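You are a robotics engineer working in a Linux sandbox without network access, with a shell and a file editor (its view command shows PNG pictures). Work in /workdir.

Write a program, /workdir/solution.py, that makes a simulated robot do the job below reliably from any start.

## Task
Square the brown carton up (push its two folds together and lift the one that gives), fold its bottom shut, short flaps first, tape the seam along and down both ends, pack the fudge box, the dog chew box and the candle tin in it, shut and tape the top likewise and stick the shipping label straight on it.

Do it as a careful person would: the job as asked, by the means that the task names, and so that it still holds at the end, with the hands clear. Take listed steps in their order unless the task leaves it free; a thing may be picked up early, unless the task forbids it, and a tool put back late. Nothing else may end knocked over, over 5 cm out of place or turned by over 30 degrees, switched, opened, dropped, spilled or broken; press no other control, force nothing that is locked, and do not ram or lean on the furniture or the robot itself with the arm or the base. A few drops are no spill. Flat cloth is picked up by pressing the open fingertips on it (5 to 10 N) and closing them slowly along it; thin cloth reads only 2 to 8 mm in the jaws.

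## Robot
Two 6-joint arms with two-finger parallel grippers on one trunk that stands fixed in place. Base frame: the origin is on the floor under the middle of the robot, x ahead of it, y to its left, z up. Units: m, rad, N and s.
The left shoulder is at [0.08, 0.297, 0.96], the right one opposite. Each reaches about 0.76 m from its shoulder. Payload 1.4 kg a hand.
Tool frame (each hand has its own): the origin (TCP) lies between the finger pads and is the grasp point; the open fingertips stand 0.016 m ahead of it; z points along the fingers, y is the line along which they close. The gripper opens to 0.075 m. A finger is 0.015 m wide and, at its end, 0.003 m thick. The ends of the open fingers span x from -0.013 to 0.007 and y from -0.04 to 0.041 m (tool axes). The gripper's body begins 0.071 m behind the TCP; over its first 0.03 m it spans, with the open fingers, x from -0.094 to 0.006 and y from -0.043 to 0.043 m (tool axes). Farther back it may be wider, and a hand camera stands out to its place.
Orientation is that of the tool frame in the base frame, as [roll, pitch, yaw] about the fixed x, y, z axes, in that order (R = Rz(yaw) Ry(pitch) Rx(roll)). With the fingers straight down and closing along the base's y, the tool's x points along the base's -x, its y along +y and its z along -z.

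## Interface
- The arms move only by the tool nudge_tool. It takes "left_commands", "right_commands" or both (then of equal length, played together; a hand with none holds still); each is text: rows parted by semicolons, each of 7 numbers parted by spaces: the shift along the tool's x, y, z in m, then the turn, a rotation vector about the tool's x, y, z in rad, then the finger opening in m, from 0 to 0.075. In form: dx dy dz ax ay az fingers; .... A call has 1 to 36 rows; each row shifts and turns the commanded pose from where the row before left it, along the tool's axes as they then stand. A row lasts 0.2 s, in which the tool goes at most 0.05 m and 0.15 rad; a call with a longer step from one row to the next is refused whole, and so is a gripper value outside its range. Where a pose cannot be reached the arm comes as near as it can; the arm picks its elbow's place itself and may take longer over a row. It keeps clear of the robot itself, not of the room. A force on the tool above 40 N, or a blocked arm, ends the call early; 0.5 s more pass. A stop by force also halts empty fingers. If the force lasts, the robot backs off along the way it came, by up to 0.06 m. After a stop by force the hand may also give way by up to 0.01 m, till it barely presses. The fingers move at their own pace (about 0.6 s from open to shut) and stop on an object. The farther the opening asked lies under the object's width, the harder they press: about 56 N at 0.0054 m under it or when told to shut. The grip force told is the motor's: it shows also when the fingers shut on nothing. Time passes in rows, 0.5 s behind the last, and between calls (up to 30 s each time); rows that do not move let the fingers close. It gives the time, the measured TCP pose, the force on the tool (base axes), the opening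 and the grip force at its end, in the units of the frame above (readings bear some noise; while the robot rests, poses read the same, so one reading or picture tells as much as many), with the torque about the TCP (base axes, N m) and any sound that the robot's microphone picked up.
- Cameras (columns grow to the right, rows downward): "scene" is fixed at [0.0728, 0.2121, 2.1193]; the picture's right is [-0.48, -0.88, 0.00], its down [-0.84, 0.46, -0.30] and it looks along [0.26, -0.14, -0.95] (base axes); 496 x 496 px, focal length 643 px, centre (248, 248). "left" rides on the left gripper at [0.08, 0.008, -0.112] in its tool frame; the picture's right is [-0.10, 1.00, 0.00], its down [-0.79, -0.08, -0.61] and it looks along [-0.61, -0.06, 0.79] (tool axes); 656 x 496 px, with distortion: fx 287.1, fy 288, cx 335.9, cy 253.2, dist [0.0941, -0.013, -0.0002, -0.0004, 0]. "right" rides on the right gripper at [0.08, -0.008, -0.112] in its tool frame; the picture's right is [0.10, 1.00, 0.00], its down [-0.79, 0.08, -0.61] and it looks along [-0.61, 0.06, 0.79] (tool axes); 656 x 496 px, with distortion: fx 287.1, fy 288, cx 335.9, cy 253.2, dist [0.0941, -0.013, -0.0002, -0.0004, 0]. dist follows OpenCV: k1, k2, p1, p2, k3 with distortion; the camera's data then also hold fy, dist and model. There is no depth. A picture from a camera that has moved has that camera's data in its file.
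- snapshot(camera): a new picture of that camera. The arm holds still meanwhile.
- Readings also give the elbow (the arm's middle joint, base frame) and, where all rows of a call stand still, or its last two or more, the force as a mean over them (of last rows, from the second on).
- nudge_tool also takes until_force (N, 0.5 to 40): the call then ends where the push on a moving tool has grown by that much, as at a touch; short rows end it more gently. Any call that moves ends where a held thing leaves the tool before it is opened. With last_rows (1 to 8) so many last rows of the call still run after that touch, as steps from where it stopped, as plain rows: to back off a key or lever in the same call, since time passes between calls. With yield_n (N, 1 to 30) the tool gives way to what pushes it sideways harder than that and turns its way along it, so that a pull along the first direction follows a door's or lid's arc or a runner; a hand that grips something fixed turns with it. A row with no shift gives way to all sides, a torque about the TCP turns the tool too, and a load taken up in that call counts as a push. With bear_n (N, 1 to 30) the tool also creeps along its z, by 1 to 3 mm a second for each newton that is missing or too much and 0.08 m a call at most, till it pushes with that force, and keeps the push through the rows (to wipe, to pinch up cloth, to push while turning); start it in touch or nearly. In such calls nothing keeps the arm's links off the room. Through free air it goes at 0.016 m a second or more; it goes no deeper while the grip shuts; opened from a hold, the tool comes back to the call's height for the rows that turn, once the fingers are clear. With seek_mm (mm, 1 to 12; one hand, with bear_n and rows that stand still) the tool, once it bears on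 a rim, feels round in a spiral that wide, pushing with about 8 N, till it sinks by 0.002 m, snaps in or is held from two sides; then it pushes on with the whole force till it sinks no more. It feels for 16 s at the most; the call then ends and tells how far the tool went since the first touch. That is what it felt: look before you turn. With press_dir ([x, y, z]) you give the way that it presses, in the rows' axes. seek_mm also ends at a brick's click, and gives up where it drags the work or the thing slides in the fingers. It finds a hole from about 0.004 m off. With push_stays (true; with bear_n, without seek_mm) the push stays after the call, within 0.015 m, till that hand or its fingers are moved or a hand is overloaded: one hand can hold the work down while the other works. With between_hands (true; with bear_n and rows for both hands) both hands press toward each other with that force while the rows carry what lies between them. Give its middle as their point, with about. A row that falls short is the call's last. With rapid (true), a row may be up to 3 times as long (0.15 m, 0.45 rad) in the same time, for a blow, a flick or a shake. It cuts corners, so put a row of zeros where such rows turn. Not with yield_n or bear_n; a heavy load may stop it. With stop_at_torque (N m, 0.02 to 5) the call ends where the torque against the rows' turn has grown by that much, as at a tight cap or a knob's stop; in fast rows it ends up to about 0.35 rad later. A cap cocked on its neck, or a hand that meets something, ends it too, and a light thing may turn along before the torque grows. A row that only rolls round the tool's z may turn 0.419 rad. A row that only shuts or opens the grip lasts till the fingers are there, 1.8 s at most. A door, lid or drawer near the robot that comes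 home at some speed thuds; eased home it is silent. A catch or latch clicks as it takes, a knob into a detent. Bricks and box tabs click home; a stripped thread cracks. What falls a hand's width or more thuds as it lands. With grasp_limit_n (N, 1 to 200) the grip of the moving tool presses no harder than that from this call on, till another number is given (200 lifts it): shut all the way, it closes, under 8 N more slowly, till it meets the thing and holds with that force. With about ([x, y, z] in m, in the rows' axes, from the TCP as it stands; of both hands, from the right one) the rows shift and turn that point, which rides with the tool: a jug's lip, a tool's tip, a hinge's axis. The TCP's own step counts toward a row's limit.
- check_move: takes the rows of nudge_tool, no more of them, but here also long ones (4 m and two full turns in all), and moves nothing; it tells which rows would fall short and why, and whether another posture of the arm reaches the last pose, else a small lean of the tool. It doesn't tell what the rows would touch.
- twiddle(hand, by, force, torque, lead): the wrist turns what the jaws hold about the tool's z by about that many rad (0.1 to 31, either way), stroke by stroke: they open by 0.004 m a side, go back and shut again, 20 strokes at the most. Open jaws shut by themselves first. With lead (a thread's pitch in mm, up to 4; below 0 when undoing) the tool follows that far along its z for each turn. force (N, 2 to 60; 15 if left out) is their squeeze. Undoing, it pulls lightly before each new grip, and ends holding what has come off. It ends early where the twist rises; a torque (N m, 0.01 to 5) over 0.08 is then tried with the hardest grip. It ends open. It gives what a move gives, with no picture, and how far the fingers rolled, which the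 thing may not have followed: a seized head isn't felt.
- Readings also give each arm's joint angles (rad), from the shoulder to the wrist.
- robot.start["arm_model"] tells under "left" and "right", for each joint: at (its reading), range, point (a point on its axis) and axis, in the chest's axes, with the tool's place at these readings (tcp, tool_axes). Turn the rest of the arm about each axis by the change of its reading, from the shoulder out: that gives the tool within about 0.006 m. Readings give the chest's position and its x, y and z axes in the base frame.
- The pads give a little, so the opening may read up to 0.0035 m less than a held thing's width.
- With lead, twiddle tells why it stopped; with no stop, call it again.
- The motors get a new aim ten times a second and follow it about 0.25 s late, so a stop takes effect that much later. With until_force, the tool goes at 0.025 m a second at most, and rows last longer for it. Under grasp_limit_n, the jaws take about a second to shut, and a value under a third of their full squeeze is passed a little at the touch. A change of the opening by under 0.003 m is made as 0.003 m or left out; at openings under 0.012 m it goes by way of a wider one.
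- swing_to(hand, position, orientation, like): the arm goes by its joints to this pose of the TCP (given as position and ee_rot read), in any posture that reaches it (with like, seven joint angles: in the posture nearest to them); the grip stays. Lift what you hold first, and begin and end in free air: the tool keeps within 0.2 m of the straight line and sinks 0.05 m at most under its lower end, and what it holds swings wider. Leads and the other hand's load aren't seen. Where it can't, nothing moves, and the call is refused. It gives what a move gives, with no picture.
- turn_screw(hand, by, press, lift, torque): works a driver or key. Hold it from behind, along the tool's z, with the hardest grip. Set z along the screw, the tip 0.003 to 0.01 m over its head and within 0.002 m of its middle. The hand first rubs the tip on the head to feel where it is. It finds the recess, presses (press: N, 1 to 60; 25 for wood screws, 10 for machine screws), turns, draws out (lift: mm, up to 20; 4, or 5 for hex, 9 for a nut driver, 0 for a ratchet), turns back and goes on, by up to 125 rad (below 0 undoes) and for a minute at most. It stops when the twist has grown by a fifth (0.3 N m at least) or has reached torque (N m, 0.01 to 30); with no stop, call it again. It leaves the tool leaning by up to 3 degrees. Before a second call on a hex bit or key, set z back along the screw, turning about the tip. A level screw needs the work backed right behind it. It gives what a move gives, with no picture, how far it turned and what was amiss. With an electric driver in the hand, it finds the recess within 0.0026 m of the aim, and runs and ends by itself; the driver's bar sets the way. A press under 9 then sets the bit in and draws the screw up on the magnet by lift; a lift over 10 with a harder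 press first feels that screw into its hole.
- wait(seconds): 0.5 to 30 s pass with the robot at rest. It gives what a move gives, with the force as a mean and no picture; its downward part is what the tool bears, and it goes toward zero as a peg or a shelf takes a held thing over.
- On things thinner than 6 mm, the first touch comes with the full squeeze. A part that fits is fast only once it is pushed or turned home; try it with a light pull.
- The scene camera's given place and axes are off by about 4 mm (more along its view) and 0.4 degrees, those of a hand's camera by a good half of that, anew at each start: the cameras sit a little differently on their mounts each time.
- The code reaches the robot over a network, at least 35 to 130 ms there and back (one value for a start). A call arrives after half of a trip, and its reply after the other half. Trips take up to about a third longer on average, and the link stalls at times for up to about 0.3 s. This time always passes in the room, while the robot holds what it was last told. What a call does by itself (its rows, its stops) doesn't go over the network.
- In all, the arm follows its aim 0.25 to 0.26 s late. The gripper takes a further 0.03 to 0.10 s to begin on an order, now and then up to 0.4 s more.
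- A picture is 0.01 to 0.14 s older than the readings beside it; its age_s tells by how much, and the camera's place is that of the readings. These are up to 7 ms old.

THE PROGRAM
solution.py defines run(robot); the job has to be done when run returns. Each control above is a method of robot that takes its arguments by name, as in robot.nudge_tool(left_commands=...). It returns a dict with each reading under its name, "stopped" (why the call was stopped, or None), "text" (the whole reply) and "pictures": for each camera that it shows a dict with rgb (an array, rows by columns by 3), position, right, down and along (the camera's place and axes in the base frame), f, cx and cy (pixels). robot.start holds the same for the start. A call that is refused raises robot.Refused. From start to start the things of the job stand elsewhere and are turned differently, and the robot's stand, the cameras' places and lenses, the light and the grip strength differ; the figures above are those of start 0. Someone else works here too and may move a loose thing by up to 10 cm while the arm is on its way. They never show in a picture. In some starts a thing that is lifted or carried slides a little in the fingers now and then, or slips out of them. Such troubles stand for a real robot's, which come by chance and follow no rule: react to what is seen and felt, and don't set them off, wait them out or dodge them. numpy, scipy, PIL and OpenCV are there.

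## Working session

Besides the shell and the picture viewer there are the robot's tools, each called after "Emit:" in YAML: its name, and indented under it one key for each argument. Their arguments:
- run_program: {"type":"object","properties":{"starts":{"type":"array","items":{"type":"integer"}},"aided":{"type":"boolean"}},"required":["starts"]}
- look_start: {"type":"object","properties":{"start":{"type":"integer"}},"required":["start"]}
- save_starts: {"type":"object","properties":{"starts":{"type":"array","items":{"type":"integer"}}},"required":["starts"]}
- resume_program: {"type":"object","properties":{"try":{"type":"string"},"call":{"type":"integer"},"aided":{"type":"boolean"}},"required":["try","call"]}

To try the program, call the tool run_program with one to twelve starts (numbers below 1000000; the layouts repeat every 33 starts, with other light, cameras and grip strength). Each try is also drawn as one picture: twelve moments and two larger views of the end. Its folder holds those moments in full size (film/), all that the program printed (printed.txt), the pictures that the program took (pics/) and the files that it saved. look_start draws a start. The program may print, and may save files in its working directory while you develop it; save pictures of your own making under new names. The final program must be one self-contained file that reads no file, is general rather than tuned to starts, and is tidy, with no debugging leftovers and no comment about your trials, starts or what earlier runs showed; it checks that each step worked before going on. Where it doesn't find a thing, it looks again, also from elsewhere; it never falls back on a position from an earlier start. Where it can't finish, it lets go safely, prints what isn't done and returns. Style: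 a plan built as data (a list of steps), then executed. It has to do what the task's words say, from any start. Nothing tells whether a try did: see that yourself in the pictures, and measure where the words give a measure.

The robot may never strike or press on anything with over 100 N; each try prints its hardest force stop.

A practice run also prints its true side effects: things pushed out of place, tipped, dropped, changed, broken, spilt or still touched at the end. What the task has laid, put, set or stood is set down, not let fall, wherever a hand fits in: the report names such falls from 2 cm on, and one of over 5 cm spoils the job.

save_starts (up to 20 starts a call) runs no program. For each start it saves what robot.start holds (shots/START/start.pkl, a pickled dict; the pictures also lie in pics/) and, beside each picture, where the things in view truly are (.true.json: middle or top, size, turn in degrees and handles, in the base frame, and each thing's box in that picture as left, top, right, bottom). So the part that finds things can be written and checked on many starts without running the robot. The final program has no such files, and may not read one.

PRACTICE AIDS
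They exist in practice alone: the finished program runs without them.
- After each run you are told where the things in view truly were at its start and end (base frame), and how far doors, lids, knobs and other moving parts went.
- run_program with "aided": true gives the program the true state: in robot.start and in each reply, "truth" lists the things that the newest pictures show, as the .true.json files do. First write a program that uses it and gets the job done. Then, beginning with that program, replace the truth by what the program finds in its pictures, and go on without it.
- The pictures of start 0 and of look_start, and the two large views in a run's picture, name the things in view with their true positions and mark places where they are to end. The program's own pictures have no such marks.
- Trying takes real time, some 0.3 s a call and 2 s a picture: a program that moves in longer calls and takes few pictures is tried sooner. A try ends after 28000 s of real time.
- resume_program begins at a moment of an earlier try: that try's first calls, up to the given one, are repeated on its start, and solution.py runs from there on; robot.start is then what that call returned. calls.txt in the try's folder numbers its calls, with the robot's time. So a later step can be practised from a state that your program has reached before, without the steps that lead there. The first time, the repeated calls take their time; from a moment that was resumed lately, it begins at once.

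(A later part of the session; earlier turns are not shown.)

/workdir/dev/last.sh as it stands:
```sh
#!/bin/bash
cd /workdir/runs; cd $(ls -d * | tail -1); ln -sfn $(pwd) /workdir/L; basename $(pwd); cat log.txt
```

```bash
cd /workdir; cat src/d_bench.py src/h_plan.py
```

```text
from c_see import *

# ---------------------------------------------------------------- what the robot knows of the bench

Shot = namedtuple("Shot", "camera view joints widths")
PARKED = {h: pose([0.28, SIDE[h] * 0.44, 1.08], axes(dipped(X, 65), x=-X)) for h in HANDS}
VANTAGES = [(-0.08, 0.35, 0.3), (-0.16, 0.26, 0.34), (0.0, 0.3, 0.26)]
SURVEY = [(-0.14, 0.3, 1.1, -0.05, -90), (0.05, 0.1, 1.05, 0.1, -90), (-0.14, 0.05, 1.05, 0.1, -45),
          (-0.05, 0.15, 1.05, -0.05, -45), (-0.14, 0.2, 1.15, -0.05, 0), (-0.14, 0.15, 1.1, 0, 135)]
WELL_SEEN = 0.45
Held = namedtuple("Held", "hand name grasp origin")


class Bench:
    """Keeps track of the carton and the other things, and takes the hands safely past them."""

    def __init__(self, robot):
        self.rig = Rig(robot)
        self.calibration, self.grey = Calibration(self.rig.model), {}
        self.board, self.places, self.last_seen = None, {}, {}
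        self.shape, self.carton = FLAT, None
        self.held = self.gun_home = self.resting = None

    def carton_body(self):
        return [] if self.carton is None else self.shape(self.carton)["brown"]

    def bodies(self, *left_out):
        return [p for name, x in self.places.items() if name not in left_out for p in body(name, x)]

    def load(self, hand, T):
        """The pieces of what this hand holds, with the hand at T."""
        if not self.held or self.held.hand != hand:
            return []
        return [carried(T @ inverse(self.held.grasp), piece) for piece in THINGS[self.held.name].body]

    def travel(self, jaws=None, **targets):
        """Takes the hands up, over whatever is in their way, and down to these poses."""
        paths = {}
        for hand, T in targets.items():
            now = self.rig.aimed(hand)
            ends = [np.vstack(hand_pieces(P, OPEN) + self.load(hand, P)) for P in (now, T)]
            way = np.vstack(ends) * [1, 1, 0]
            below = [p[:, 2].max() for p in self.carton_body() + self.bodies() if apart(way, p * [1, 1, 0]) < 0.03]
            floor = max(below, default=BOARD) + 0.03
            raised = [shifted(P, UP * max(0, floor - end[:, 2].min())) for P, end in zip((now, T), ends)]
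            paths[hand] = raised + [T]
        self.rig.move(jaws=jaws, rest=1, **paths)

    def park(self, *hands):
        self.travel({h: OPEN for h in hands}, **{h: PARKED[h] for h in hands})

    def check_grip(self, hand, least, most, what):
        if not least < self.rig.width(hand) < most:
            raise Trouble("%s is not between the %s fingers" % (what, hand))

    def shoot(self, camera):
        view = View(self.rig.robot.snapshot(camera=camera)["pictures"][camera], self.grey.get(camera))
        self.grey[camera] = view.grey
        return Shot(camera, view, {h: self.rig.joints(h) for h in HANDS}, {h: self.rig.width(h) for h in HANDS})

    def develop(self, shot):
        """The shot's view from the camera's true place, with the robot's own parts left out."""
        view, pieces = copy.copy(shot.view), []
        view.place = self.calibration.place(shot.camera, view.place, shot.joints.get(shot.camera))
        for hand, q in shot.joints.items():
            arm = self.calibration.arm[hand]
            parts = hand_pieces(arm.fk(q), shot.widths[hand])
            pieces += parts[:3] if hand == shot.camera else parts + link_pieces(arm, q)
        view = view.without(pieces)
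        if shot.camera in HANDS:
            view.free[335:] = 0
        return view

    def look(self, *cameras):
        return [self.develop(self.shoot(camera)) for camera in cameras]

    def watch(self, hands, target, vantage, turn=0.0):
        """Points the hands' cameras at the target, each from its own side."""
        eyes = {h: target + rot(UP, turn) @ np.multiply(vantage, [1, SIDE[h], 1]) for h in hands}
        self.travel({h: OPEN for h in hands}, **{h: aim(np.maximum(eyes[h], [0.24, -1, 0]), target) for h in hands})

    def survey(self):
        """Calibrates the arms and cameras on the flat carton, and finds all things."""
        self.park(*HANDS)
        self.rig.anchor(*HANDS)
        shots = [self.shoot("scene")]
        board, carton = self.first_sight(shots[0])
        for hand in HANDS:
            side = SIDE[hand]
            for ahead, aside, height, offset, roll in SURVEY:
                eye = np.array([0.205 + carton[0] / 2 + ahead, carton[1] / 2 + side * aside, height])
                target = np.array([carton[0], carton[1] + side * offset, BOARD])
                self.rig.move(rest=1, **{hand: aim(eye, target, rot(target - eye, side * roll) @ -X)})
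                shots.append(self.shoot(hand))
            self.park(hand)
        shots.append(self.shoot("scene"))
        self.calibration = Calibration(self.rig.model)
        sightings = [Sighting(s.camera, s.view.place, s.joints.get(s.camera),
                              resect(self.develop(s), carton, board, 0.05 if s.camera in HANDS else 0)) for s in shots]
        self.carton, self.board, misfit = self.calibration.solve(sightings, carton, board)
        good = [s.camera for s, m in zip(sightings, misfit) if m < 15 and s.fit.support > 0.35]
        if min(map(good.count, HANDS)) < 5 or misfit[[0, -1]].max() > 20:
            raise Trouble("the views of the flat carton disagree")
        self.rig.arm = dict(self.calibration.arm)
        views = [self.develop(shot) for shot in shots]
        self.places = {}
        for name in THINGS:
            self.spot(name, views)
        for name in THINGS:
            self.place(name)

    def first_sight(self, shot):
        """Finds the board and the flat carton on it, in the scene's picture or else with a hand's camera."""
        for hand in (None, *HANDS):
            if hand:
                self.watch([hand], np.array([0.47, -0.07, BOARD]), (-0.17, 0.2, 0.45))
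                shot = self.shoot(hand)
                self.park(hand)
            views = [self.develop(shot)]
            board = scan(views, PACKING_BOARD, 0, 0.016, (0.48, -0.05), 0.25, np.arange(-9, 10, 1.5))
            board = refine(views, PACKING_BOARD, board, [0.02, 0.02, 3])
            carton = refine(views, FLAT, scan(views, FLAT, 0.01, 0.016, board.x, 0.2, range(-60, 120, 3)), [0.02, 0.02, 4])
            if min(board.support, carton.support) > WELL_SEEN:
                return board.x, carton.x
        raise Trouble("the flat carton is not to be seen")

    def spot(self, name, views):
        """Searches these views for a thing on the board, and tells whether it is there."""
        thing = THINGS[name]
        shape = rigid(**{thing.colour: thing.pieces})
        turning = len(thing.headings) > 1
        for centre, reach in ((self.last_seen.get(name), 0.13), (self.board, 0.5)):
            if centre is None:
                continue
            x = scan(views, shape, thing.level, 0.009, centre, reach, thing.headings)
            near = [v.without(self.carton_body() + self.bodies(name), frame(x)[:3, 3]) for v in views]
            fit = refine(near, shape, climb(near, shape, x, [0.004, 0.004, 4 * turning]), [0.01, 0.01, 8 * turning + 1e-3])
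            if fit.support > WELL_SEEN and doubt(fit) < 0.0035:
                self.places[name] = self.last_seen[name] = fit.x
                return True
        return False

    def find(self, name, hand=None):
        """Looks for a thing: with the given hand from where it is, then from other places."""
        if hand and self.spot(name, self.look(hand)):
            return
        spread = [self.board + [ahead, aside, 0] for ahead in (-0.1, 0.08) for aside in (0.3, 0, -0.3)]
        for x in [self.last_seen.get(name, self.board)] + spread:
            looking = "left" if x[1] > self.board[1] else "right"
            self.park(*[h for h in HANDS if h != looking and self.rig.opening[h] == OPEN])
            self.watch([looking], frame(x)[:3, 3], (-0.1, 0.03, 0.33))
            if self.spot(name, self.look(looking)) or self.spot(name, self.look("scene")):
                return
        raise Trouble("the %s is not to be seen" % name)

    def place(self, name):
        """Where a thing lies on the board."""
        if name not in self.places:
            self.find(name)
        return self.places[name]

    def fit_carton(self, views, steps):
        views = [v.without(self.bodies()) for v in views]
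        steps = np.array(steps, float)[:len(self.carton)]
        spread = np.array([0.02, 0.02, 5, 6, 10, 10, 10, 10])[:len(steps)]
        x = climb(views, self.shape, self.carton, steps * (np.arange(len(steps)) < 3))
        fit = refine(views, self.shape, climb(views, self.shape, x, steps / 2), spread)
        if fit.support > 0.33 and doubt(fit) < 0.003:
            self.carton = fit.x
            return True
        return False

    def find_carton(self, hands=HANDS, here=False, steps=(0.02, 0.02, 8, 10, 0, 0, 0, 0)):
        """Measures the carton anew, starting from what is expected; gives the views."""
        height = np.vstack(self.carton_body())[:, 2].max() - BOARD
        for vantage in [None] * here + VANTAGES:
            if vantage:
                self.watch(hands, frame(self.carton, 0.01)[:3, 3], vantage + UP * 0.35 * height, self.carton[2] / 2)
            views = self.look(*HANDS, "scene")
            if self.fit_carton(views, steps):
                return views
        raise Trouble("the carton is not as expected")
from g_tape import *

# ---------------------------------------------------------------- the plan

Step = namedtuple("Step", "words action arguments", defaults=[()])
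TRIES = 3
PLAN = [Step("calibrate and find the things", Bench.survey),
        Step("make room", make_room),
        Step("square the carton up", square_up),
        Step("set the walls square", true_up),
        Step("stand the carton bottom up", stand_up),
        Step("fold the short bottom flaps", fold_short_flaps),
        Step("fold the long bottom flaps", fold_long_flaps),
        Step("press them flat", press_long_flaps),
        Step("turn the carton for taping", slide, ["taping"]),
        Step("tape the bottom", tape_seam),
        Step("turn the carton back", slide, ["turning"]),
        Step("turn the carton over", turn_over),
        Step("pack the fudge box", pack, [FUDGE]),
        Step("pack the dog chew box", pack, [CHEWS]),
        Step("pack the candle tin", pack, [TIN]),
        Step("fold the short top flaps", fold_short_flaps),
        Step("fold the long top flaps", fold_long_flaps),
        Step("press them flat", press_long_flaps),
        Step("turn the carton for taping", slide, ["taping"]),
        Step("tape the top", tape_seam),
        Step("put the tape gun back", return_gun),
        Step("stick the label on", stick_label),
        Step("clear the hands", Bench.park, HANDS)]


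def let_go(bench):
    """Sets down whatever the hands hold, and takes them clear of the work."""
    rig, resting, bench.resting = bench.rig, bench.resting, None
    if resting:
        rig.move(step=0.015, rest=1, **{h: shifted(rig.aimed(h), UP * min(0, z - rig.fingertips(h)[2])) for h, z in resting.items()})
    holding = [bench.held.hand] if bench.held and still_held(bench) else []
    bench.held = bench.held if holding else None
    ways = {h: [rig.at(h), shifted(rig.at(h), 0.04 * (UP - rig.at(h)[:3, 2]))] for h in HANDS if h not in holding}
    rig.move(step=0.015, jaws={h: min(OPEN, rig.width(h) + 0.015) for h in ways}, grasp_limit=200, **ways)
    bench.park(*ways)
    if holding:
        put_back(bench)
        bench.park(*holding)
    rig.anchor(*HANDS)


def attempt(bench, action, *arguments):
    """Gives what went wrong in the action, or None."""
    try:
        action(bench, *arguments)
    except (Trouble, bench.rig.robot.Refused) as trouble:
        return str(trouble)
    return None


def perform(bench, step):
    """Does one step; if it goes wrong, lets go, looks at the carton again and tries anew."""
    for _ in range(TRIES):
        problem = attempt(bench, step.action, *step.arguments)
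        if not problem:
            break
        any(attempt(bench, let_go) is None for _ in range(TRIES))
        if step is not PLAN[0] and attempt(bench, Bench.find_carton):
            break
    return problem


def run(robot):
    bench = Bench(robot)
    for index, step in enumerate(PLAN):
        problem = perform(bench, step)
        if problem:
            print("Stopped, since %s. Not done: %s." % (problem, "; ".join(s.words for s in PLAN[index:])))
            return
    print("The carton is packed, taped and labelled.")
```

```bash
cd /workdir; cat src/f_goods.py src/g_tape.py
```

```text
from e_carton import *

# ---------------------------------------------------------------- handling the goods and the tape gun

Good = namedtuple("Good", "hand width height lean berth")
GOODS = {FUDGE: Good("left", 0.052, 0.036, -20, (0.036, -0.055)), CHEWS: Good("left", 0.055, 0.04, -20, (-0.036, -0.055)),
         TIN: Good("right", 0.055, 0.04, -30, (0, 0.062))}
ROLLER, MIDDLE = np.array([0.14, -0.048, 0.029]), np.array([0.01, 0, 0.029])
TAPING_GRASP = tip([-0.055, -0.018, 0.005], dipped(X, 78), x=X)
MOVING_GRASPS = [tip([x, -0.018, 0.014], dipped(X, pitch), x=-X) for x in (-0.06, -0.08) for pitch in (90, 78, 66)]


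def rolling(y, z, tilt):
    """The tape gun, nose down, with its roller at this place."""
    R = np.array([[0, 0, -1], [-sin(tilt), -cos(tilt), 0], [-cos(tilt), sin(tilt), 0]])
    return pose([0, y, z] - R @ ROLLER, R)


GUN_READY = frame([0.46, -0.36, 29]) @ rolling(0, 0.18, 0)


def grasp_of(name, heading, lean, offset=0.0):
    """The hand on one of the goods, with its camera toward this heading."""
    R = axes(-UP * cos(lean) + level(heading) * sin(lean), x=level(heading))
    return pose(offset * level(heading) + UP * (GOODS[name].height - 0.006), R)


def grasps_of(name, leans):
    if name == TIN:
        return [grasp_of(name, heading, lean) for lean in leans for heading in range(0, 360, 30)]
    return [grasp_of(name, heading, lean, offset) for lean in leans for heading in (0, 180) for offset in (0.008, 0.022)]


def hand_for(name):
    return GOODS[name].hand if name in GOODS else "right"


def jaws_for(name):
    return min(OPEN, GOODS[name].width + 0.018) if name in GOODS else 0.055


def best_grasp(bench, name, grasps, *places, others=None):
    """The grasp that is best in reach and clear of other things at all these places, or None."""
    others = bench.bodies(name) + bench.carton_body() if others is None else others
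    best, rating = None, 0
    for H in grasps:
        poses = [frame(x) @ H for x in places]
        pieces = [np.vstack([p, p + UP * 0.06]) for T in poses for p in hand_pieces(T, jaws_for(name))]
        clear = min(room(pieces, others), 0.012) - 0.002
        if clear > 0:
            ease = min(bench.rig.arm[hand_for(name)].ease(*poses, *[shifted(T, UP * 0.05) for T in poses]), 0.2) - 0.03
            if ease * clear > rating:
                best, rating = H, ease * clear
            if rating > 0.00169:
                break
    return best


def pick(bench, name, grasps, *also_at):
    """Hovers over a thing till it is seen to lie still there, grips it and gives the grasp."""
    rig, hand = bench.rig, hand_for(name)
    for _ in range(5):
        seen = bench.place(name)
        H = best_grasp(bench, name, grasps, seen, *also_at)
        if H is None:
            raise Trouble("the hand has no room at the " + name)
        hover = shifted(frame(seen) @ H, UP * 0.075)
        bench.travel({hand: jaws_for(name)}, **{hand: hover})
        bench.find(name, hand)
        now = bench.places[name]
        now[2] = seen[2] + wrap(now[2] - seen[2], 360 if name == GUN else 180)
        if np.linalg.norm((now - seen) * [1, 1, 0.001]) < 0.012 and gap(rig.aimed(hand), hover)[0] < 0.03:
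            break
    else:
        raise Trouble("the %s does not lie still" % name)
    T = frame(now) @ H
    rig.move(step=0.015, rest=1, **{hand: [shifted(T, UP * 0.045), T]})
    rig.grip(200 if name == GUN else 15, **{hand: 0})
    bench.held = Held(hand, name, H, bench.places.pop(name))
    check_held(bench)
    return H


def still_held(bench):
    width = GOODS[bench.held.name].width if bench.held.name in GOODS else 0.022
    return width - 0.007 < bench.rig.width(bench.held.hand) < width + 0.005


def check_held(bench):
    if not still_held(bench):
        raise Trouble("the %s is not between the fingers" % bench.held.name)


def loaded(bench, G, force=np.zeros(3)):
    """The pose to aim for so that the held thing rests at G, with this force on the tape gun's roller."""
    hand, name, grasp, _ = bench.held
    return bench.rig.braced(hand, G @ grasp, (carried(G, MIDDLE), -UP * (5 if name == GUN else 1.5)), (carried(G, ROLLER), force))


def set_down(bench, place):
    """Lowers the held thing from just above a place on the board, lets go and looks where it lies."""
    rig, (hand, name, grasp, _) = bench.rig, bench.held
    T = frame(place) @ grasp
    rig.move(step=0.008, rest=1, **{hand: shifted(T, -UP * 0.002)})
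    rig.grip(200, **{hand: jaws_for(name)})
    bench.held = None
    bench.places[name] = bench.last_seen[name] = place.copy()
    rig.move(step=0.025, rest=1, **{hand: shifted(T, UP * 0.085)})
    bench.find(name, hand)
    if np.linalg.norm(bench.places[name][:2] - place[:2]) > 0.02:
        raise Trouble("the %s is not where it was put" % name)


def put_back(bench):
    """Takes the held thing back to where it was picked up."""
    rig, (hand, name, grasp, origin) = bench.rig, bench.held
    G = frame(origin)
    if name == GUN and (rig.at(hand) @ inverse(grasp))[2, 2] < 0.7:
        bench.travel(right=loaded(bench, GUN_READY))
        rig.move(turn=5.7, right=loaded(bench, shifted(G, UP * 0.13)))
    bench.travel(**{hand: loaded(bench, shifted(G, UP * 0.03))})
    set_down(bench, origin)


def way_out(bench):
    """The shortest shift along the board after which the thing just gripped can be lifted freely."""
    own, others = body(bench.held.name, bench.held.origin), bench.bodies() + bench.carton_body()
    shifts = [level(heading) * distance for distance in (0, 0.025, 0.05) for heading in range(0, 360, 45)]
    return max(shifts, key=lambda d: min(room([np.vstack([p + d / 2, p + d]) for p in own], others), 0.003) +
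               min(room([np.vstack([p + d, p + d + UP * 0.1]) for p in own], others), 0.006))


def carry(bench, name, grasps, target):
    """Lifts a thing just clear of the others, and sets it down at another place on the board."""
    rig, hand = bench.rig, hand_for(name)
    H = pick(bench, name, grasps, target)
    start, end, out = frame(bench.held.origin) @ H, frame(target) @ H, way_out(bench)
    swept = [np.vstack([p + out, q]) for p, q in zip(bench.load(hand, start), bench.load(hand, end))]
    passed = [p[:, 2].max() - BOARD for p in bench.bodies() + bench.carton_body() if room(swept, [p]) < 0.01]
    height = UP * (max(passed, default=0) + 0.02)
    rig.move(step=0.015, turn=4.6, rest=1, **{hand: [shifted(start, UP * 0.008), shifted(start, out + UP * 0.008),
                                                     shifted(start, out + height), shifted(end, height)]})
    check_held(bench)
    set_down(bench, target)


def on_board(bench, pieces, overhang):
    corners = carried(inverse(frame(bench.board)), np.vstack(pieces))
    return (np.abs(corners[:, :2]) < np.array([0.185, 0.46]) + overhang).all()


def places_near(bench, x, headings):
    """Places all over the board, the nearest to x first."""
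    grid = itertools.product(np.arange(-0.16, 0.17, 0.02), np.arange(-0.44, 0.45, 0.02))
    spots = [carried(frame(bench.board), [a, b, 0])[:2] for a, b in grid]
    places = [np.r_[spot, heading] for spot in spots for heading in headings(spot)]
    return sorted(places, key=lambda p: np.linalg.norm((p - x) * [1, 1, 0.0007]))


def set_aside(bench, name, needed):
    """Moves one of the goods to the nearest place that is not needed and from which it can be packed."""
    here, grasps = bench.places[name], grasps_of(name, (0, -20, 20, 35))
    grasps = [H for H in grasps if best_grasp(bench, name, [H], here) is not None]
    taken = needed + bench.bodies(name) + bench.carton_body()
    for x in places_near(bench, here, lambda _: [here[2]] if name == TIN else here[2] + np.arange(-90, 91, 30)):
        pieces = body(name, x)
        if grasps and on_board(bench, pieces, 0) and room(pieces, taken) > 0.018 \
                and best_grasp(bench, name, grasps_of(name, [GOODS[name].lean]), x) is not None \
                and best_grasp(bench, name, grasps, x) is not None:
            return carry(bench, name, grasps, x)
    raise Trouble("there is no free place for the " + name)


def gun_berth(bench, home):
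    """The nearest place where the tape gun lies so that the wrist can take it for taping."""
    shoulder = bench.rig.arm["right"].points[0]
    busy = [carried(frame(work_spot(bench.board, purpose)), drum(0, 0, 0.19, (0, 0.2))) for purpose in ("taping", "folding")]
    for x in places_near(bench, home, lambda spot: [heading_of(spot - shoulder[:2]) + 68]):
        pieces = body(GUN, x)
        if on_board(bench, pieces[1:], 0.01) and room(pieces, busy) > 0.01 \
                and best_grasp(bench, GUN, [TAPING_GRASP], x, others=[]) is not None \
                and best_grasp(bench, GUN, MOVING_GRASPS, x, home, others=[]) is not None:
            return x
    raise Trouble("the tape gun is out of reach")


def flat_target(bench):
    """Where the flat carton has to lie for squaring: where it is, if the hands can work there."""
    feeder, middle = body(LABEL, bench.place(LABEL)), bench.board + [-0.03, -0.01, 0]
    for x, leeway in ((bench.carton, 0.003), (middle, 0.02)):
        left = hand_pieces(frame(under_wall(x)) @ stop_finger(0.13, -0.002, 38), 0)
        if abs(x[2]) < 16 and x[0] < bench.board[0] + 0.04 and room(left, feeder) > leeway:
            return x
    return middle + [0, -0.025, 0]


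def make_room(bench):
    """Moves goods out of the way of the work, and slides the flat carton to where it can be squared."""
    for _ in range(7):
        flat = flat_target(bench)
        C, W = frame(under_wall(flat)), frame(work_spot(bench.board, "squaring") + UP * flat[2])
        needed = [np.vstack(FLAT(x)["brown"]) for x in np.linspace(bench.carton, flat, 7)]
        needed += hand_pieces(C @ stop_finger(0.13, -0.002, 38), 0) + hand_pieces(C @ fold_finger(0.43, 0), 0)
        needed += hand_pieces(W @ stop_finger(0.125, 0.009, 55), 0)
        needed += [np.vstack([carried(T, box((-0.137, 0.137), (-0.15, 0.125), (0, 0.1))) for T in (C, W)])]
        needed += [carried(frame(work_spot(bench.board, purpose)), drum(0, 0, 0.16, (0, 0.2)))
                   for purpose in ("folding", "taping", "packing")]
        berth = gun_berth(bench, bench.place(GUN))
        needed += body(GUN, berth) + hand_pieces(frame(berth) @ TAPING_GRASP, jaws_for(GUN))
        in_way = [name for name in GOODS if room(body(name, bench.place(name)), needed) < 0.006]
        if in_way:
            free = [name for name in in_way if best_grasp(bench, name, grasps_of(name, (0, -20, 20)), bench.places[name]) is not None]
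            set_aside(bench, (free + in_way)[0], needed)
        elif flat is not bench.carton:
            drag(bench, flat)
            bench.find_carton()
        else:
            return
    raise Trouble("things stay in the way")


def pack(bench, name):
    """Takes one of the goods and sets it down in its berth on the carton's floor."""
    rig, good = bench.rig, GOODS[name]
    hand, grasps = good.hand, grasps_of(name, [good.lean])
    bench.park(*[h for h in HANDS if h != hand])
    if name not in bench.places and is_packed(bench, name):
        return
    if best_grasp(bench, name, grasps, bench.place(name)) is None:
        set_aside(bench, name, [])
    H = pick(bench, name, grasps)
    start, out = frame(bench.held.origin) @ H, way_out(bench)
    C = frame(bench.carton, 0.008) @ pose([0, 0, 0], rot(UP, SIDE[hand] * 90 - heading_of(H[:3, 0])))
    across, along = good.berth

    def inside(x, y, z, load=1.5):
        T = shifted(C, rot(UP, bench.carton[2]) @ [x, y, z]) @ H
        return rig.braced(hand, T, (T[:3, 3], -UP * load))
    entry = along + SIDE[hand] * 0.008
    rig.move(step=0.02, **{hand: [shifted(start, UP * 0.008), shifted(start, out + UP * 0.008), shifted(start, out + UP * 0.05)]})
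    check_held(bench)
    rig.move(rest=1, **{hand: [shifted(start, out + UP * 0.225), inside(0, entry, 0.22)]})
    check_held(bench)
    rig.move(step=0.02, rest=1, **{hand: [inside(0, entry, 0.12), inside(across / 3.6, entry, 0.065)]})
    rig.move(step=0.012, rest=1, **{hand: [inside(across, along, 0.05), inside(across, along, 0.01), inside(across, along, -0.006, 0)]})
    check_held(bench)
    bench.held = None
    rig.grip(200, **{hand: good.width + 0.008})
    rig.move(step=0.02, **{hand: [inside(0.95 * across, along, 0.04, 0), inside(0, entry, 0.08, 0), inside(0, entry, 0.22, 0)]})
    if not is_packed(bench, name):
        raise Trouble("the %s is not in the carton" % name)


def is_packed(bench, name):
    """Looks into the carton, and tells whether the thing lies there below the rim."""
    hand, C = GOODS[name].hand, frame(bench.carton)
    bench.watch([hand], carried(C, [0, GOODS[name].berth[1], 0.04]), (-0.02, 0.1, 0.36))
    view, = bench.look(hand)
    inner = view.cover([carried(C, box((-0.083, 0.083), (-0.118, 0.118), (0.008, 0.05)))])
    return np.sum(inner * view.free * (view.like(THINGS[name].colour) > 0)) > 250
from f_goods import *

# ---------------------------------------------------------------- taping and labelling
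# A stage of the tape gun's way: its speed (m a row), and points with the roller's place along the seam and
# above the top, the gun's tilt, and the force of the carton on the roller along the seam and upward.

TAPE_ON = [(0.02, [(-0.17, -0.042, -20, 0, 0)]),
           (0.008, [(-0.135, -0.042, -20, 0, 0), (-0.135, -0.042, -20, -5, 0)])]
TAPE_UP = [(-0.135, z, -20 + 120 * (z + 0.03), -5, 0) for z in (-0.028, -0.015, -0.005, 0.003, 0.01, 0.017, 0.024)]
TAPE_OVER = [(0.006, [(-0.113, 0.0125, -7, -1, 3), (-0.104, 0.0125, 0, 0, 5)]),
             (0.008, [(-0.05, 0.0125, 5, 0, 5)])]
TAPE_OFF = [(0.008, [(0.03, 0.0125, 15, -0.5, 5), (0.08, 0.0125, 38, -0.5, 5)]),
            (0.007, [(0.11, 0.0125, 44, 0, 5)]),
            (0.005, [(0.122, 0.0125, 48, 0, 4), (0.14, 0.01, 52, 0, 2.5)]),
            (0.008, [(0.14, -0.008, 52, 0, 0), (0.135, -0.012, 52, 5, 0)]),
            (0.008, [(0.135, -0.025, 52, 5, 0)]),
            (0.008, [(0.135, -0.045, 52, 5, 0)]),
            (0.008, [(0.135, -0.045, 36, 4, 0)]),
            (0.015, [(0.145, -0.045, 34, 0, 0), (0.17, -0.04, 30, 0, 0), (0.19, 0, 20, 0, 0), (0.17, 0.06, 10, 0, 0)]),
            (0.025, [(0, 0.06, 0, 0, 0), (-0.2, 0.05, -5, 0, 0)])]


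def ready_gun(bench):
    """Turns the tape gun on the board so that it can be taken for taping."""
    if bench.gun_home is None:
        bench.gun_home = bench.place(GUN).copy()
    if best_grasp(bench, GUN, [TAPING_GRASP], bench.place(GUN)) is None:
        carry(bench, GUN, MOVING_GRASPS, gun_berth(bench, bench.gun_home))


def take_gun(bench):
    """Lifts the tape gun, turns it nose down and looks how it sits in the fingers."""
    rig = bench.rig
    H = pick(bench, GUN, [TAPING_GRASP])
    rig.move(step=0.02, right=shifted(rig.aimed("right"), UP * 0.15))
    rig.move(turn=5.7, rest=3, right=loaded(bench, GUN_READY))
    check_held(bench)
    views, T = bench.look("right", "scene"), rig.at("right")

    def shape(x):
        return {"red": [carried(T @ twist(x) @ inverse(H), piece) for piece in THINGS[GUN].pieces]}
    x = climb(views, shape, np.zeros(6), [0.004, 0, 0.004, 0, 0.05, 0])
    fit = refine(views, shape, x, [0.006, 0.001, 0.004, 0.01, 0.1, 0.01], mean=np.zeros(6))
    bench.held = bench.held._replace(grasp=H @ inverse(twist(fit.x)))
    if fit.support < WELL_SEEN or abs(fit.x[4]) > 0.35:
        raise Trouble("the tape gun sits askew in the fingers")


def return_gun(bench):
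    carry(bench, GUN, MOVING_GRASPS, bench.gun_home)


def hold_shut(bench):
    """Presses both long flaps down with the open left fingers, one on each."""
    rig, C = bench.rig, frame(bench.carton, bench.shape.hinge + 0.002)

    def hand(height, force):
        return rig.pushing("left", C @ tip([0, 0.07, height], dipped(-Y, 62), x=Y), -UP * force)
    bench.travel({"left": OPEN}, left=hand(0.11, 0))
    rig.move(rest=1, left=hand(0.075, 0))
    rig.move(step=0.015, left=[hand(0.04, 2), hand(0.025, 6)])
    rig.move(step=0.008, rest=2, jaws={"left": 0.055}, left=hand(0, 16))
    if rig.fingertips("left")[2] > C[2, 3] + 0.012:
        raise Trouble("the long flaps do not go flat")
    bench.carton[4:] = 90, 86, 90, 86
    bench.find_carton(["right"], steps=(0.008, 0.008, 4, 0, 0, 0, 0, 0))


def tape_seam(bench):
    """Rolls one strip up the right end, along the seam and down the left end, while the left hand steadies."""
    rig = bench.rig
    slide(bench, "taping")
    ready_gun(bench)
    hold_shut(bench)
    take_gun(bench)
    C = frame(bench.carton, bench.shape.hinge + 0.002)
    beside = tip(carried(C, [0.062, 0.05, 0]), dipped(level(-100), 33), x=level(80))

    def gun(y, z, tilt, along, up):
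        return loaded(bench, C @ rolling(y, z, tilt), C[:3, :3] @ [0, along, up])

    def steadying(along):
        return rig.pushing("left", beside, C[:3, :3] @ [0, 0.7 * max(along, 0), -14])

    def roller():
        return carried(inverse(C) @ rig.at("right") @ inverse(bench.held.grasp), ROLLER)
    for speed, points in TAPE_ON:
        rig.move(step=speed, rest=1, right=[gun(*point) for point in points])
    wall = roller()[1]
    for point in TAPE_UP:
        rig.move(step=0.008, rest=1, right=gun(*point))
        if roller()[1] > wall + 0.012 and roller()[2] > 0:
            break
    for speed, points in TAPE_OVER:
        rig.move(step=speed, rest=1, right=[gun(*point) for point in points])
        if roller()[2] < 0:
            raise Trouble("the roller does not come over the edge")
    rig.move(left=[shifted(rig.at("left"), UP * 0.03), shifted(beside, UP * 0.04)])
    rig.move(step=0.012, rest=1, jaws={"left": 0}, left=steadying(0))
    for speed, points in TAPE_OFF:
        rig.move(step=speed, rest=1, right=[gun(*point) for point in points], left=[steadying(point[3]) for point in points])
    rig.move(step=0.02, left=[rig.at("left"), shifted(rig.at("left"), UP * 0.06)])
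    put_back(bench)
    bench.carton[4:] = 90
    covered = tape_cover(bench, bench.find_carton(steps=(0.008, 0.008, 4, 0, 0, 10, 0, 10)))
    if min(covered) < 0.75:
        raise Trouble("the tape covers only %s of right end, seam and left end" % np.round(covered, 2))


def tape_cover(bench, views):
    """The shares of the right end's top 3 cm, the seam and the left end's top 3 cm that show tape."""
    C = frame(bench.carton, bench.shape.hinge + 0.002)
    down = np.outer(np.linspace(-0.03, -0.004, 8), UP)
    stretches = [(down - HALF_LENGTH * Y, -Y), (np.outer(np.linspace(-0.115, 0.115, 40), Y), UP), (down + HALF_LENGTH * Y, Y)]
    shares = []
    for points, normal in stretches:
        votes = np.zeros(len(points))
        for view in views:
            facing = unit(carried(inverse(C), view.place[:3, 3]) - points.mean(0)) @ normal
            pixels = view.project(carried(C, points[:, None] + np.outer([-0.06, -0.012, 0.012, 0.06], X)))
            redness = view.read(view.tint, pixels)[..., 0]
            taped = redness[:, 1:3].max(axis=1) > redness[:, [0, 3]].mean(axis=1) + 0.06
            votes += (facing > 0.2) * facing * view.read(view.free, pixels).all(axis=1) * np.where(taped, 1, -1)
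        shares.append(np.mean(votes[votes != 0] > 0) if votes.any() else 0.0)
    return shares


def stick_label(bench):
    """Peels the label off by its free end, lays it along the far flap and presses it on."""
    rig = bench.rig
    bench.park("right")
    bench.find(LABEL)
    F = frame(bench.places[LABEL], 0.075)
    T = tip([-0.041, 0, -0.003], dipped(X, 18), y=-UP)
    ready = F @ shifted(T, [-0.035, 0, 0.008])
    bench.travel({"left": 0.03}, left=F @ shifted(T, [-0.06, 0, 0.1]))
    rig.move(rest=1, left=ready)
    rig.settle("left", ready)
    corrected = rig.settle("left", ready)
    rig.move(step=0.01, rest=1, left=corrected(F @ T))
    rig.grip(200, left=0)
    rig.move(step=0.005, rest=1, left=corrected(F @ shifted(T, [-0.005, 0, 0.015])))
    rig.move(step=0.012, left=[corrected(F @ shifted(T, d)) for d in ([-0.03, 0, 0.06], [-0.05, 0, 0.13])])
    bench.look("left")
    M = frame(bench.carton, UPRIGHT + 0.0025) @ pose([0.04, 0, 0])

    def laying(height):
        return M @ tip([0, np.sqrt(0.098 ** 2 - min(height, 0.056) ** 2) - 0.057, height + 0.003], dipped(-Y, 18), y=-UP)

    def presser(x, y, height, force=0.0):
        return rig.pushing("right", tip(carried(M, [x, y, height]), dipped(Y, 60), x=-Y), -UP * force)
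    rig.move(rest=1, left=[shifted(laying(0.12), 0.03 * M[:3, 1]), laying(0.075)])
    corrected = rig.settle("left", laying(0.075))
    for heights in ((0.056, 0.045, 0.03), (0.015, 0)):
        rig.move(step=0.006, rest=1, left=[corrected(laying(height)) for height in heights])
    bench.travel({"right": 0}, right=presser(0, -0.02, 0.03))
    rig.move(step=0.008, rest=1, right=presser(0, -0.02, 0, 6))
    rig.grip(left=0.012)
    rig.move(step=0.008, left=[shifted(rig.aimed("left"), M[:3, :3] @ d) for d in ([0, 0.03, 0.006], [0, 0.08, 0.03])])
    bench.park("left")
    last = 0, -0.02
    for spot in [(-0.02, -0.04), (0.02, -0.04), (0.02, 0), (-0.02, 0), (-0.02, 0.04), (0.02, 0.04)]:
        rig.move(step=0.015, rest=1, right=[presser(*last, 0.012), presser(*spot, 0.012), presser(*spot, 0, 6)])
        last = spot
    rig.move(step=0.02, right=presser(*last, 0.06))
    check_label(bench, M)


def check_label(bench, M):
    def shape(x):
        return {"white": [carried(frame(x, UPRIGHT + 0.003 - 0.075), LABEL_FACE)]}
    views = bench.find_carton(steps=(0.008, 0.008, 4, 0, 0, 0, 0, 0))
    x = climb(views, shape, np.r_[M[:2, 3], bench.carton[2] + 90], [0.01, 0.01, 6])
    fit = refine(views, shape, x, [0.02, 0.02, 10])
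    if fit.support < WELL_SEEN or abs(wrap(fit.x[2] - bench.carton[2], 90)) > 6:
        raise Trouble("the label does not lie straight on the carton")
```

Emit:
resume_program:
  try: "093_start6"
  call: 84
  aided: true

```text
start 6: the program ran to its end; ended at 176 s after 9 calls; force stops 0; side effects: none; picture: runs/094_start6/film.png
truly, at the start (base frame, m): brown carton middle [0.469, -0.045, 0.75], turned -90.0 degrees; fudge box middle [0.333, 0.142, 0.766], turned 103.0 degrees; brown carton inside top [0.424, -0.045, 0.836], turned -90.0 degrees; dog chew box middle [0.471, 0.183, 0.768], turned -15.0 degrees; candle tin middle [0.356, -0.394, 0.768], turned -90.0 degrees; shipping label middle [0.59, 0.219, 0.823], turned -90.0 degrees; brown carton back bottom flap middle [0.374, -0.214, 0.76], turned to 0.0 degrees (shut 90.0, open 0.0); brown carton front bottom flap middle [0.375, -0.044, 0.75], turned to 0.0 degrees (shut 90.0, open 0.0); brown carton left bottom flap middle [0.379, -0.009, 0.757], turned to 0.0 degrees (shut 90.0, open 0.0); brown carton back wall middle [0.468, -0.215, 0.76], turned to 178.0 degrees (shut 90.0, open 0.0); grey packing board middle [0.493, -0.13, 0.744], turned -90.0 degrees; brown carton left wall middle [0.469, -0.01, 0.757], turned to 2.0 degrees (shut 90.0, open 0.0); brown carton back top flap middle [0.561, -0.215, 0.76], turned to 0.0 degrees (shut 90.0, open 0.0); brown carton front top flap middle [0.562, -0.045, 0.75], turned to 0.0 degrees (shut 90.0, open 0.0); brown carton left top flap middle [0.559, -0.01, 0.757], turned to 0.0 degrees (shut 90.0, open 0.0)
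truly, at the end (base frame, m): brown carton middle [0.354, -0.068, 0.884], turned -90.0 degrees; fudge box middle [0.376, 0.206, 0.766], turned 73.0 degrees; brown carton inside top [0.441, -0.068, 0.929], turned -90.0 degrees; dog chew box middle [0.476, 0.266, 0.768], turned -46.0 degrees; candle tin middle [0.356, -0.394, 0.768], turned -90.0 degrees; shipping label middle [0.59, 0.219, 0.823], turned -90.0 degrees; brown carton right bottom flap middle [0.442, -0.156, 0.953], turned to 60.4 degrees (shut 90.0, open 0.0); brown carton left bottom flap middle [0.44, 0.013, 0.953], turned to 59.5 degrees (shut 90.0, open 0.0); brown carton front bottom flap middle [0.353, -0.068, 0.978], turned to -1.5 degrees (shut 90.0, open 0.0); brown carton right wall middle [0.44, -0.194, 0.884], turned to 87.6 degrees (shut 90.0, open 0.0); brown carton left wall middle [0.442, 0.05, 0.884], turned to 87.6 degrees (shut 90.0, open 0.0); brown carton back bottom flap middle [0.529, -0.076, 0.978], turned to -1.6 degrees (shut 90.0, open 0.0); brown carton back wall middle [0.527, -0.076, 0.884], turned to 92.4 degrees (shut 90.0, open 0.0); brown carton right top flap middle [0.44, -0.194, 0.795], turned to -0.0 degrees (shut 90.0, open 0.0); brown carton left top flap middle [0.442, 0.05, 0.795], turned to 0.0 degrees (shut 90.0, open 0.0); brown carton front top flap middle [0.355, -0.068, 0.791], turned to 0.9 degrees (shut 90.0, open 0.0)
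truly, parts that move: brown carton back bottom flap turns from 90 (shut) to 0 (open) degrees: 0 at the start, -7.2 to 11.2 on the way, -1.6 at the end; brown carton front bottom flap turns from 90 (shut) to 0 (open) degrees: 0 at the start, -2.4 to 0.2 on the way, -1.5 at the end; brown carton left bottom flap turns from 90 (shut) to 0 (open) degrees: 0 at the start, 0 to 113.7 on the way, 59.5 at the end; brown carton back wall turns from 90 (shut) to 0 (open) degrees: 178 at the start, 49.5 to 178 on the way, 92.4 at the end; brown carton left wall turns from 90 (shut) to 0 (open) degrees: 2 at the start, 2 to 130.5 on the way, 87.6 at the end; brown carton back top flap turns from 90 (shut) to 0 (open) degrees: 0 at the start, 0 to 0.8 on the way, 0.7 at the end; brown carton front top flap turns from 90 (shut) to 0 (open) degrees: 0 at the start, -0.6 to 2.4 on the way, 0.9 at the end; brown carton left top flap turns from 90 (shut) to 0 (open) degrees: 0 at the start, 0 to 0 on the way, 0 at the end
```

```bash
cd /workdir; dev/last.sh | cut -c1-260 | tail -40
```

```text
094_start6
== 5 x
[np.float64(0.3726739202035172), np.float64(0.6533139786380383), np.float64(0.005896163705493266), np.float64(0.4446568182833656)]
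   85 travel C[353,-59,884 y-89 t90] G[480,-506,777 y10 t0] L[590,219,823 y-90 t0] Fu[376,206,766 y73 t0] Do[476,266,768 y-46 t0] Ti[356,-394,768 y-90 t0] bb=1 fb=0 lb=0 rb=0 bt=0 ft=0 lt=0 rt=0 W=82 |l e2,2,-2 w45 z1059 |r e0,-2,1 w45 z1062
   86 exp |l e2,1,-1 w45 z1010 |r e0,-1,3 w45 z1014
   87 exp C[354,-62,884 y-89 t90] lb=11 rb=11 |l e0,11,1 w45 z1009 |r e3,-9,-1 w45 z1007
   88 exp C[355,-67,884 y-90 t90] bb=-3 fb=-2 lb=52 rb=54 W=86 |l e0,11,10 w45 z986 |r e4,-12,5 w45 z981
   89 exp C[355,-68,884 y-90 t90] bb=-2 lb=87 rb=87 W=88 |l e2,6,12 w45 z953 |r e3,-8,9 w45 z951
   90 exp lb=114 rb=115 |l e3,-5,15 w45 z922 |r e3,3,13 w45 z920
   93 exp C[354,-68,884 y-90 t90] lb=60 rb=60 bt=1 ft=1 |l e1,1,-3 w45 z1032 |r e2,0,-3 w45 z1032
   93 END t176 cpu0
```

```bash
cd /workdir; cat dev/wrap.py dev/mk.sh dev/bat.sh dev/seg.sh
```

```text
# ================= dev wrapper
import pickle, glob, traceback, time
_log = open('log.txt', 'w')
def log(*a): print(*a, file=_log, flush=True)
def ints(v, k=1): return ','.join('%d' % round(x) for x in np.asarray(v, float) * k)
TRUTH, CK, LOOKS, PICS, DEV = {}, {}, [], {}, dict(G=np.eye(4), prev={}, B=None, pending=[])
class Proxy:
    def __init__(s, robot): s.r, s.Refused, s.start, s.n = robot, robot.Refused, dict(robot.start), 0
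    def __getattr__(s, name):
        f = getattr(s.r, name)
        def call(**kw):
            s.n += 1; r = f(**kw)
            for t in r.get('truth') or []: TRUTH[t['name']] = t
            if name == 'snapshot':
                p = r['pictures'][kw['camera']]; cv2.imwrite('%03d%s.png' % (s.n, kw['camera'][0]), p['rgb'][..., ::-1])
                PICS[s.n] = {k: v for k, v in p.items() if k != 'rgb'}
            elif r.get('heard') and (VERBOSE or 'rip' not in str(r['heard'])): log('   heard', s.n, str(r['heard'])[:60])
            return r
        return call
def dump(b):
    r = b.rig
    return copy.deepcopy(dict(model={h: vars(a) for h, a in r.model.items()}, arm={h: vars(a) for h, a in r.arm.items()}, carm={h: vars(a) for h, a in b.calibration.arm.items()}, mount=b.calibration.mount,
        rig={k: v for k, v in vars(r).items() if k not in ('robot', 'reply', 'model', 'arm')}, shape='flat' if b.shape is FLAT else 'lying' if b.shape is lying else b.shape.hinge,
        bench={k: v for k, v in vars(b).items() if k not in ('rig', 'calibration', 'shape')}, n=r.robot.n, truth=TRUTH, G=DEV['G']))
def restore(b, d):
    def arms(D):
        out = {h: Arm.__new__(Arm) for h in D}
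        for h in D: vars(out[h]).update(D[h])
        return out
    b.rig.model, b.rig.arm = arms(d['model']), arms(d['arm']); b.calibration = Calibration(b.rig.model); b.calibration.arm = arms(d['carm']); b.calibration.mount = d['mount']
    vars(b.rig).update(d['rig']); vars(b).update(copy.deepcopy(d['bench'])); b.shape = {'flat': FLAT, 'lying': lying}.get(d['shape']) or Standing(d['shape'])
    b.rig.robot.n = d['n']; TRUTH.update(d['truth']); DEV['G'] = d['G']
def mapped(p, h):
    return np.r_[carried(DEV['G'], p)[:2], h + heading_of(DEV['G'][:3, 0])]
def true_carton(shape):
    t = TRUTH.get('brown carton')
    if not t: return None
    c, u = np.array(t['centre']), level(t['yaw']); fw = np.cross(UP, u); now = lambda n: TRUTH.get('brown carton ' + n, {}).get('now', np.nan); W = now('right wall')
    if shape is FLAT: return mapped(c + u * .085, t['yaw'] + 90)
    if shape is lying: return np.r_[mapped(c, t['yaw'] + 90), W]
    inv = shape.hinge == INVERTED; end = ' bottom flap' if inv else ' top flap'
    return np.r_[mapped(c + (u * cos(W) + fw * sin(W)) * .085 * (1 if inv else -1), t['yaw'] + 90), W if inv else 180 - W, [now(n + end) for n in (('left', 'front', 'right', 'back') if inv else ('left', 'back', 'right', 'front'))]]
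def scaled(x): return ints(np.nan_to_num(np.asarray(x) * np.r_[1000, 1000, np.ones(len(x) - 2)], nan=999))
def wrapm(cls, name):
    def deco(f):
        old = getattr(cls, name); setattr(cls, name, lambda self, *a, **k: f(old, self, *a, **k))
    return deco
@wrapm(Bench, 'shoot')
def _(old, b, cam):
    s = old(b, cam); s.view.meta = dict(n=b.rig.robot.n, cam=cam, joints=s.joints, widths=s.widths, pic=PICS[b.rig.robot.n]); return s
_refine = refine
def refine(views, *a, **k):
    DEV['fit'] = f = _refine(views, *a, **k); return f
def record(b, kind, views, arg):
    LOOKS.append(dict(kind=kind, arg=arg, state=dump(b), views=[v.meta for v in views])); pickle.dump(LOOKS, open('looks.pkl', 'wb'))
@wrapm(Bench, 'fit_carton')
def _(old, b, views, *a):
    record(b, 'carton', views, a); ok = old(b, views, *a); f = DEV['fit']; t = true_carton(b.shape)
    log('  #%d carton%s' % (len(LOOKS) - 1, '' if ok else ' FAIL'), scaled(f.x), 's%.2f d%.1f' % (f.support, doubt(f) * 1000), *(['err', scaled(f.x - t)] if t is not None else [])); return ok
@wrapm(Bench, 'spot')
def _(old, b, name, views, *a):
    record(b, 'thing', views, name); ok = old(b, name, views, *a); f = DEV['fit']; t = TRUTH.get('red tape gun' if name == GUN else name); e = []
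    if t: e = f.x - mapped(t['centre'], t['yaw'] + 90 * (name == LABEL)); e[2] = wrap(e[2], 180) * (name != TIN); e = ['err', scaled(e)]
    log('  #%d %s%s' % (len(LOOKS) - 1, name[:3], '' if ok else ' FAIL'), scaled(f.x), 's%.2f d%.1f' % (f.support, doubt(f) * 1000), *e); return ok
@wrapm(Calibration, 'solve')
def _(old, c, S, carton, board):
    out = old(c, S, carton, board); DEV['G'] = np.eye(4); t = true_carton(FLAT)
    if t is not None: DEV['G'] = frame(out[0]) @ inverse(frame(t))
    log('  calib', scaled(out[0]), scaled(out[1]), 'mis', ints(out[2]), 'sup', ints([s.fit.support for s in S], 10), 'gauge', t is not None and scaled(out[0] - t)); return out
def state(b, tag):
    def changed(key, text):
        if DEV['prev'].get(key) == text: return ''
        DEV['prev'][key] = text; return ' ' + key + text
    s = '   %d %s' % (b.rig.robot.n, tag)
    for key, n in (('C', 'brown carton'), ('G', 'red tape gun'), ('L', LABEL), ('Fu', FUDGE), ('Do', CHEWS), ('Ti', TIN)):
        c = TRUTH.get(n)
        if c: s += changed(key, '[%s y%.0f t%s]' % (ints(c['centre'], 1000), c.get('yaw'), c.get('tilt')))
    for n, t in sorted(TRUTH.items(), key=lambda a: a[0].split()[::-1]):
        if 'now' in t and 'back wall' not in n and 'left wall' not in n:
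            w = n.split()[2:]; s += changed(''.join(x[0] for x in w[:2]) if len(w) == 3 else 'W', '=%d' % round(t['now']))
    return s
def roller(b):
    t = TRUTH.get('red tape gun'); x = true_carton(b.shape)
    if not t or not b.held: return ''
    C = inverse(frame(x, b.shape.hinge + .002)) @ DEV['G']; c, h = carried(C, t['centre']), carried(C, t['handles'][0]); d = c - h
    th = np.degrees(np.arctan2(-d[1], -d[2])) - 10.1; R = rolling(0, 0, th)[:3, :3]; yaw = np.degrees(np.arctan2(d[0], np.hypot(d[1], d[2])))
    p = c + R @ (ROLLER * [1, 1, 0]) + X * d[0] * 1.45
    G = inverse(frame(b.carton, b.shape.hinge + .002)) @ b.rig.at('right') @ inverse(b.held.grasp)
    return ' true(%s th%.0f) mine(%s th%.0f)' % (ints(p, 1000), th, ints(carried(G, ROLLER), 1000), np.degrees(np.arctan2(-G[1, 0], -G[2, 0])))
@wrapm(Rig, 'move')
def _(old, r, *a, **k):
    try: old(r, *a, **k)
    finally:
        if DEV['step'] in VERBOSE or 'all' in VERBOSE:
            f = [f for f in traceback.extract_stack() if f.name not in ('_', '<lambda>', 'grip', 'settle')][-1]; s = state(DEV['B'], f.name[:6])
            for h in HANDS:
                if h in k: s += ' |%s e%s w%.0f' % (h[0], ints(r.at(h)[:3, 3] - r.aimed(h)[:3, 3], 1000), r.width(h) * 1000) + ' z%.0f' % (r.fingertips(h)[2] * 1000)
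            log(s.split(' G[')[0].split(' |')[0] + roller(DEV['B']) + ' |' + ' |'.join(s.split(' |')[1:]) if f.name == 'tape_seam' else s)
def spy(name, show):
    old = globals()[name]
    def f(*a, **k):
        out = old(*a, **k); log('  ' + name, show(out, *a)); return out
    globals()[name] = f
spy('tape_cover', lambda o, b, v: (record(b, 'tape', v, None), np.round(o, 2))[1])
spy('carry', lambda o, b, n, g, t: n + ' ' + scaled(t))
spy('take_gun', lambda o, b: ints(DEV['fit'].x, 1000) + ' s%.2f' % DEV['fit'].support)
spy('check_label', lambda o, b, *a: scaled(DEV['fit'].x) + ' s%.2f' % DEV['fit'].support)
_Trouble_init = Trouble.__init__
def _ti(s, m): log('  TROUBLE', str(m)[:230]); _Trouble_init(s, m)
Trouble.__init__ = _ti
_perform, _Bench, _run = perform, Bench.__init__, run
def _init(b, robot):
    if RESUME:
        s0 = pickle.load(open('/workdir/shots/0/start.pkl', 'rb')); robot.start['arm_model'] = s0['arm_model']; robot.start['chest position'] = s0['chest position']
    _Bench(b, robot); DEV['B'] = b
    for t in robot.start.get('truth') or []: TRUTH[t['name']] = t
    if RESUME: restore(b, pickle.load(open(sorted(glob.glob('/workdir/runs/%s*/ck.pkl' % RESUME), key=len)[0], 'rb'))[FIRST - 1])
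Bench.__init__ = _init
class Done(Exception): pass
def perform(b, step):
    k = DEV['k'] = DEV.get('k', -1) + 1; DEV['step'] = k
    if k < FIRST: return None
    if k > LAST: raise Done()
    t0 = time.process_time(); log('== %d %s' % (k, step.words)); out = _perform(b, step)
    log(state(b, 'END t%.0f cpu%.0f' % (b.rig.reply['clock'], time.process_time() - t0)))
    CK[k] = dump(b); pickle.dump(CK, open('ck.pkl', 'wb')); return out
def run(robot):
    try: _run(Proxy(robot))
    except Done: pass
    except Exception: log(traceback.format_exc()[-900:])
#!/bin/bash
# mk.sh final | mk.sh RUN|- FIRST LAST "[verbose steps]" [extra.py]
cd /workdir
python3 - "$@" <<'P'
import sys,glob,re,pickle
src=''
for f in sorted(glob.glob('src/*.py')):
    t=re.sub(r'^from \w+ import \*\n\s*','',open(f).read()); src+=('\n\n' if src else '')+t
a=sys.argv[1:]
if a[0]!='final':
    src+='\nRESUME,FIRST,LAST,VERBOSE=%r,%s,%s,%s\n'%(None if a[0]=='-' else a[0],a[1],a[2],a[3] if len(a)>3 else '[]')+open('dev/wrap.py').read()
    if len(a)>4: src+=open(a[4]).read()
    if a[0]!='-':
        d=sorted(glob.glob('runs/%s*'%a[0]))[0]; print(d[5:],'call',pickle.load(open(d+'/ck.pkl','rb'))[int(a[1])-1]['n'])
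open('solution.py','w').write(src); compile(src,'s','exec'); print(src.count('\n'),'lines')
P
#!/bin/bash
# bat.sh RUNNO : compact logs of all starts of a run
cd /workdir/runs; N=${1:-$(ls | tail -1 | cut -c1-3)}
for d in ${N}_*; do echo "## $d $(cat $d/printed.txt | cut -c1-110)"; awk '/^==/{s=$2} /TROUBLE|FAIL|Error|calib |tape_cover|check_label|take_gun [-0-9]|  carry/{print s":"$0} /END/{e=$0} END{print s":"e}' $d/log.txt | cut -c1-${2:-170}; done; date
#!/bin/bash
# seg.sh RUNDIR steps-regex [width]
awk -v p="^($2)\$" '/^==/{on=($2~p)} on' /workdir/runs/$1/log.txt | grep -v "^ *[0-9]* travel *|" | grep -v "heard.*rip" | cut -c1-${3:-170}
```

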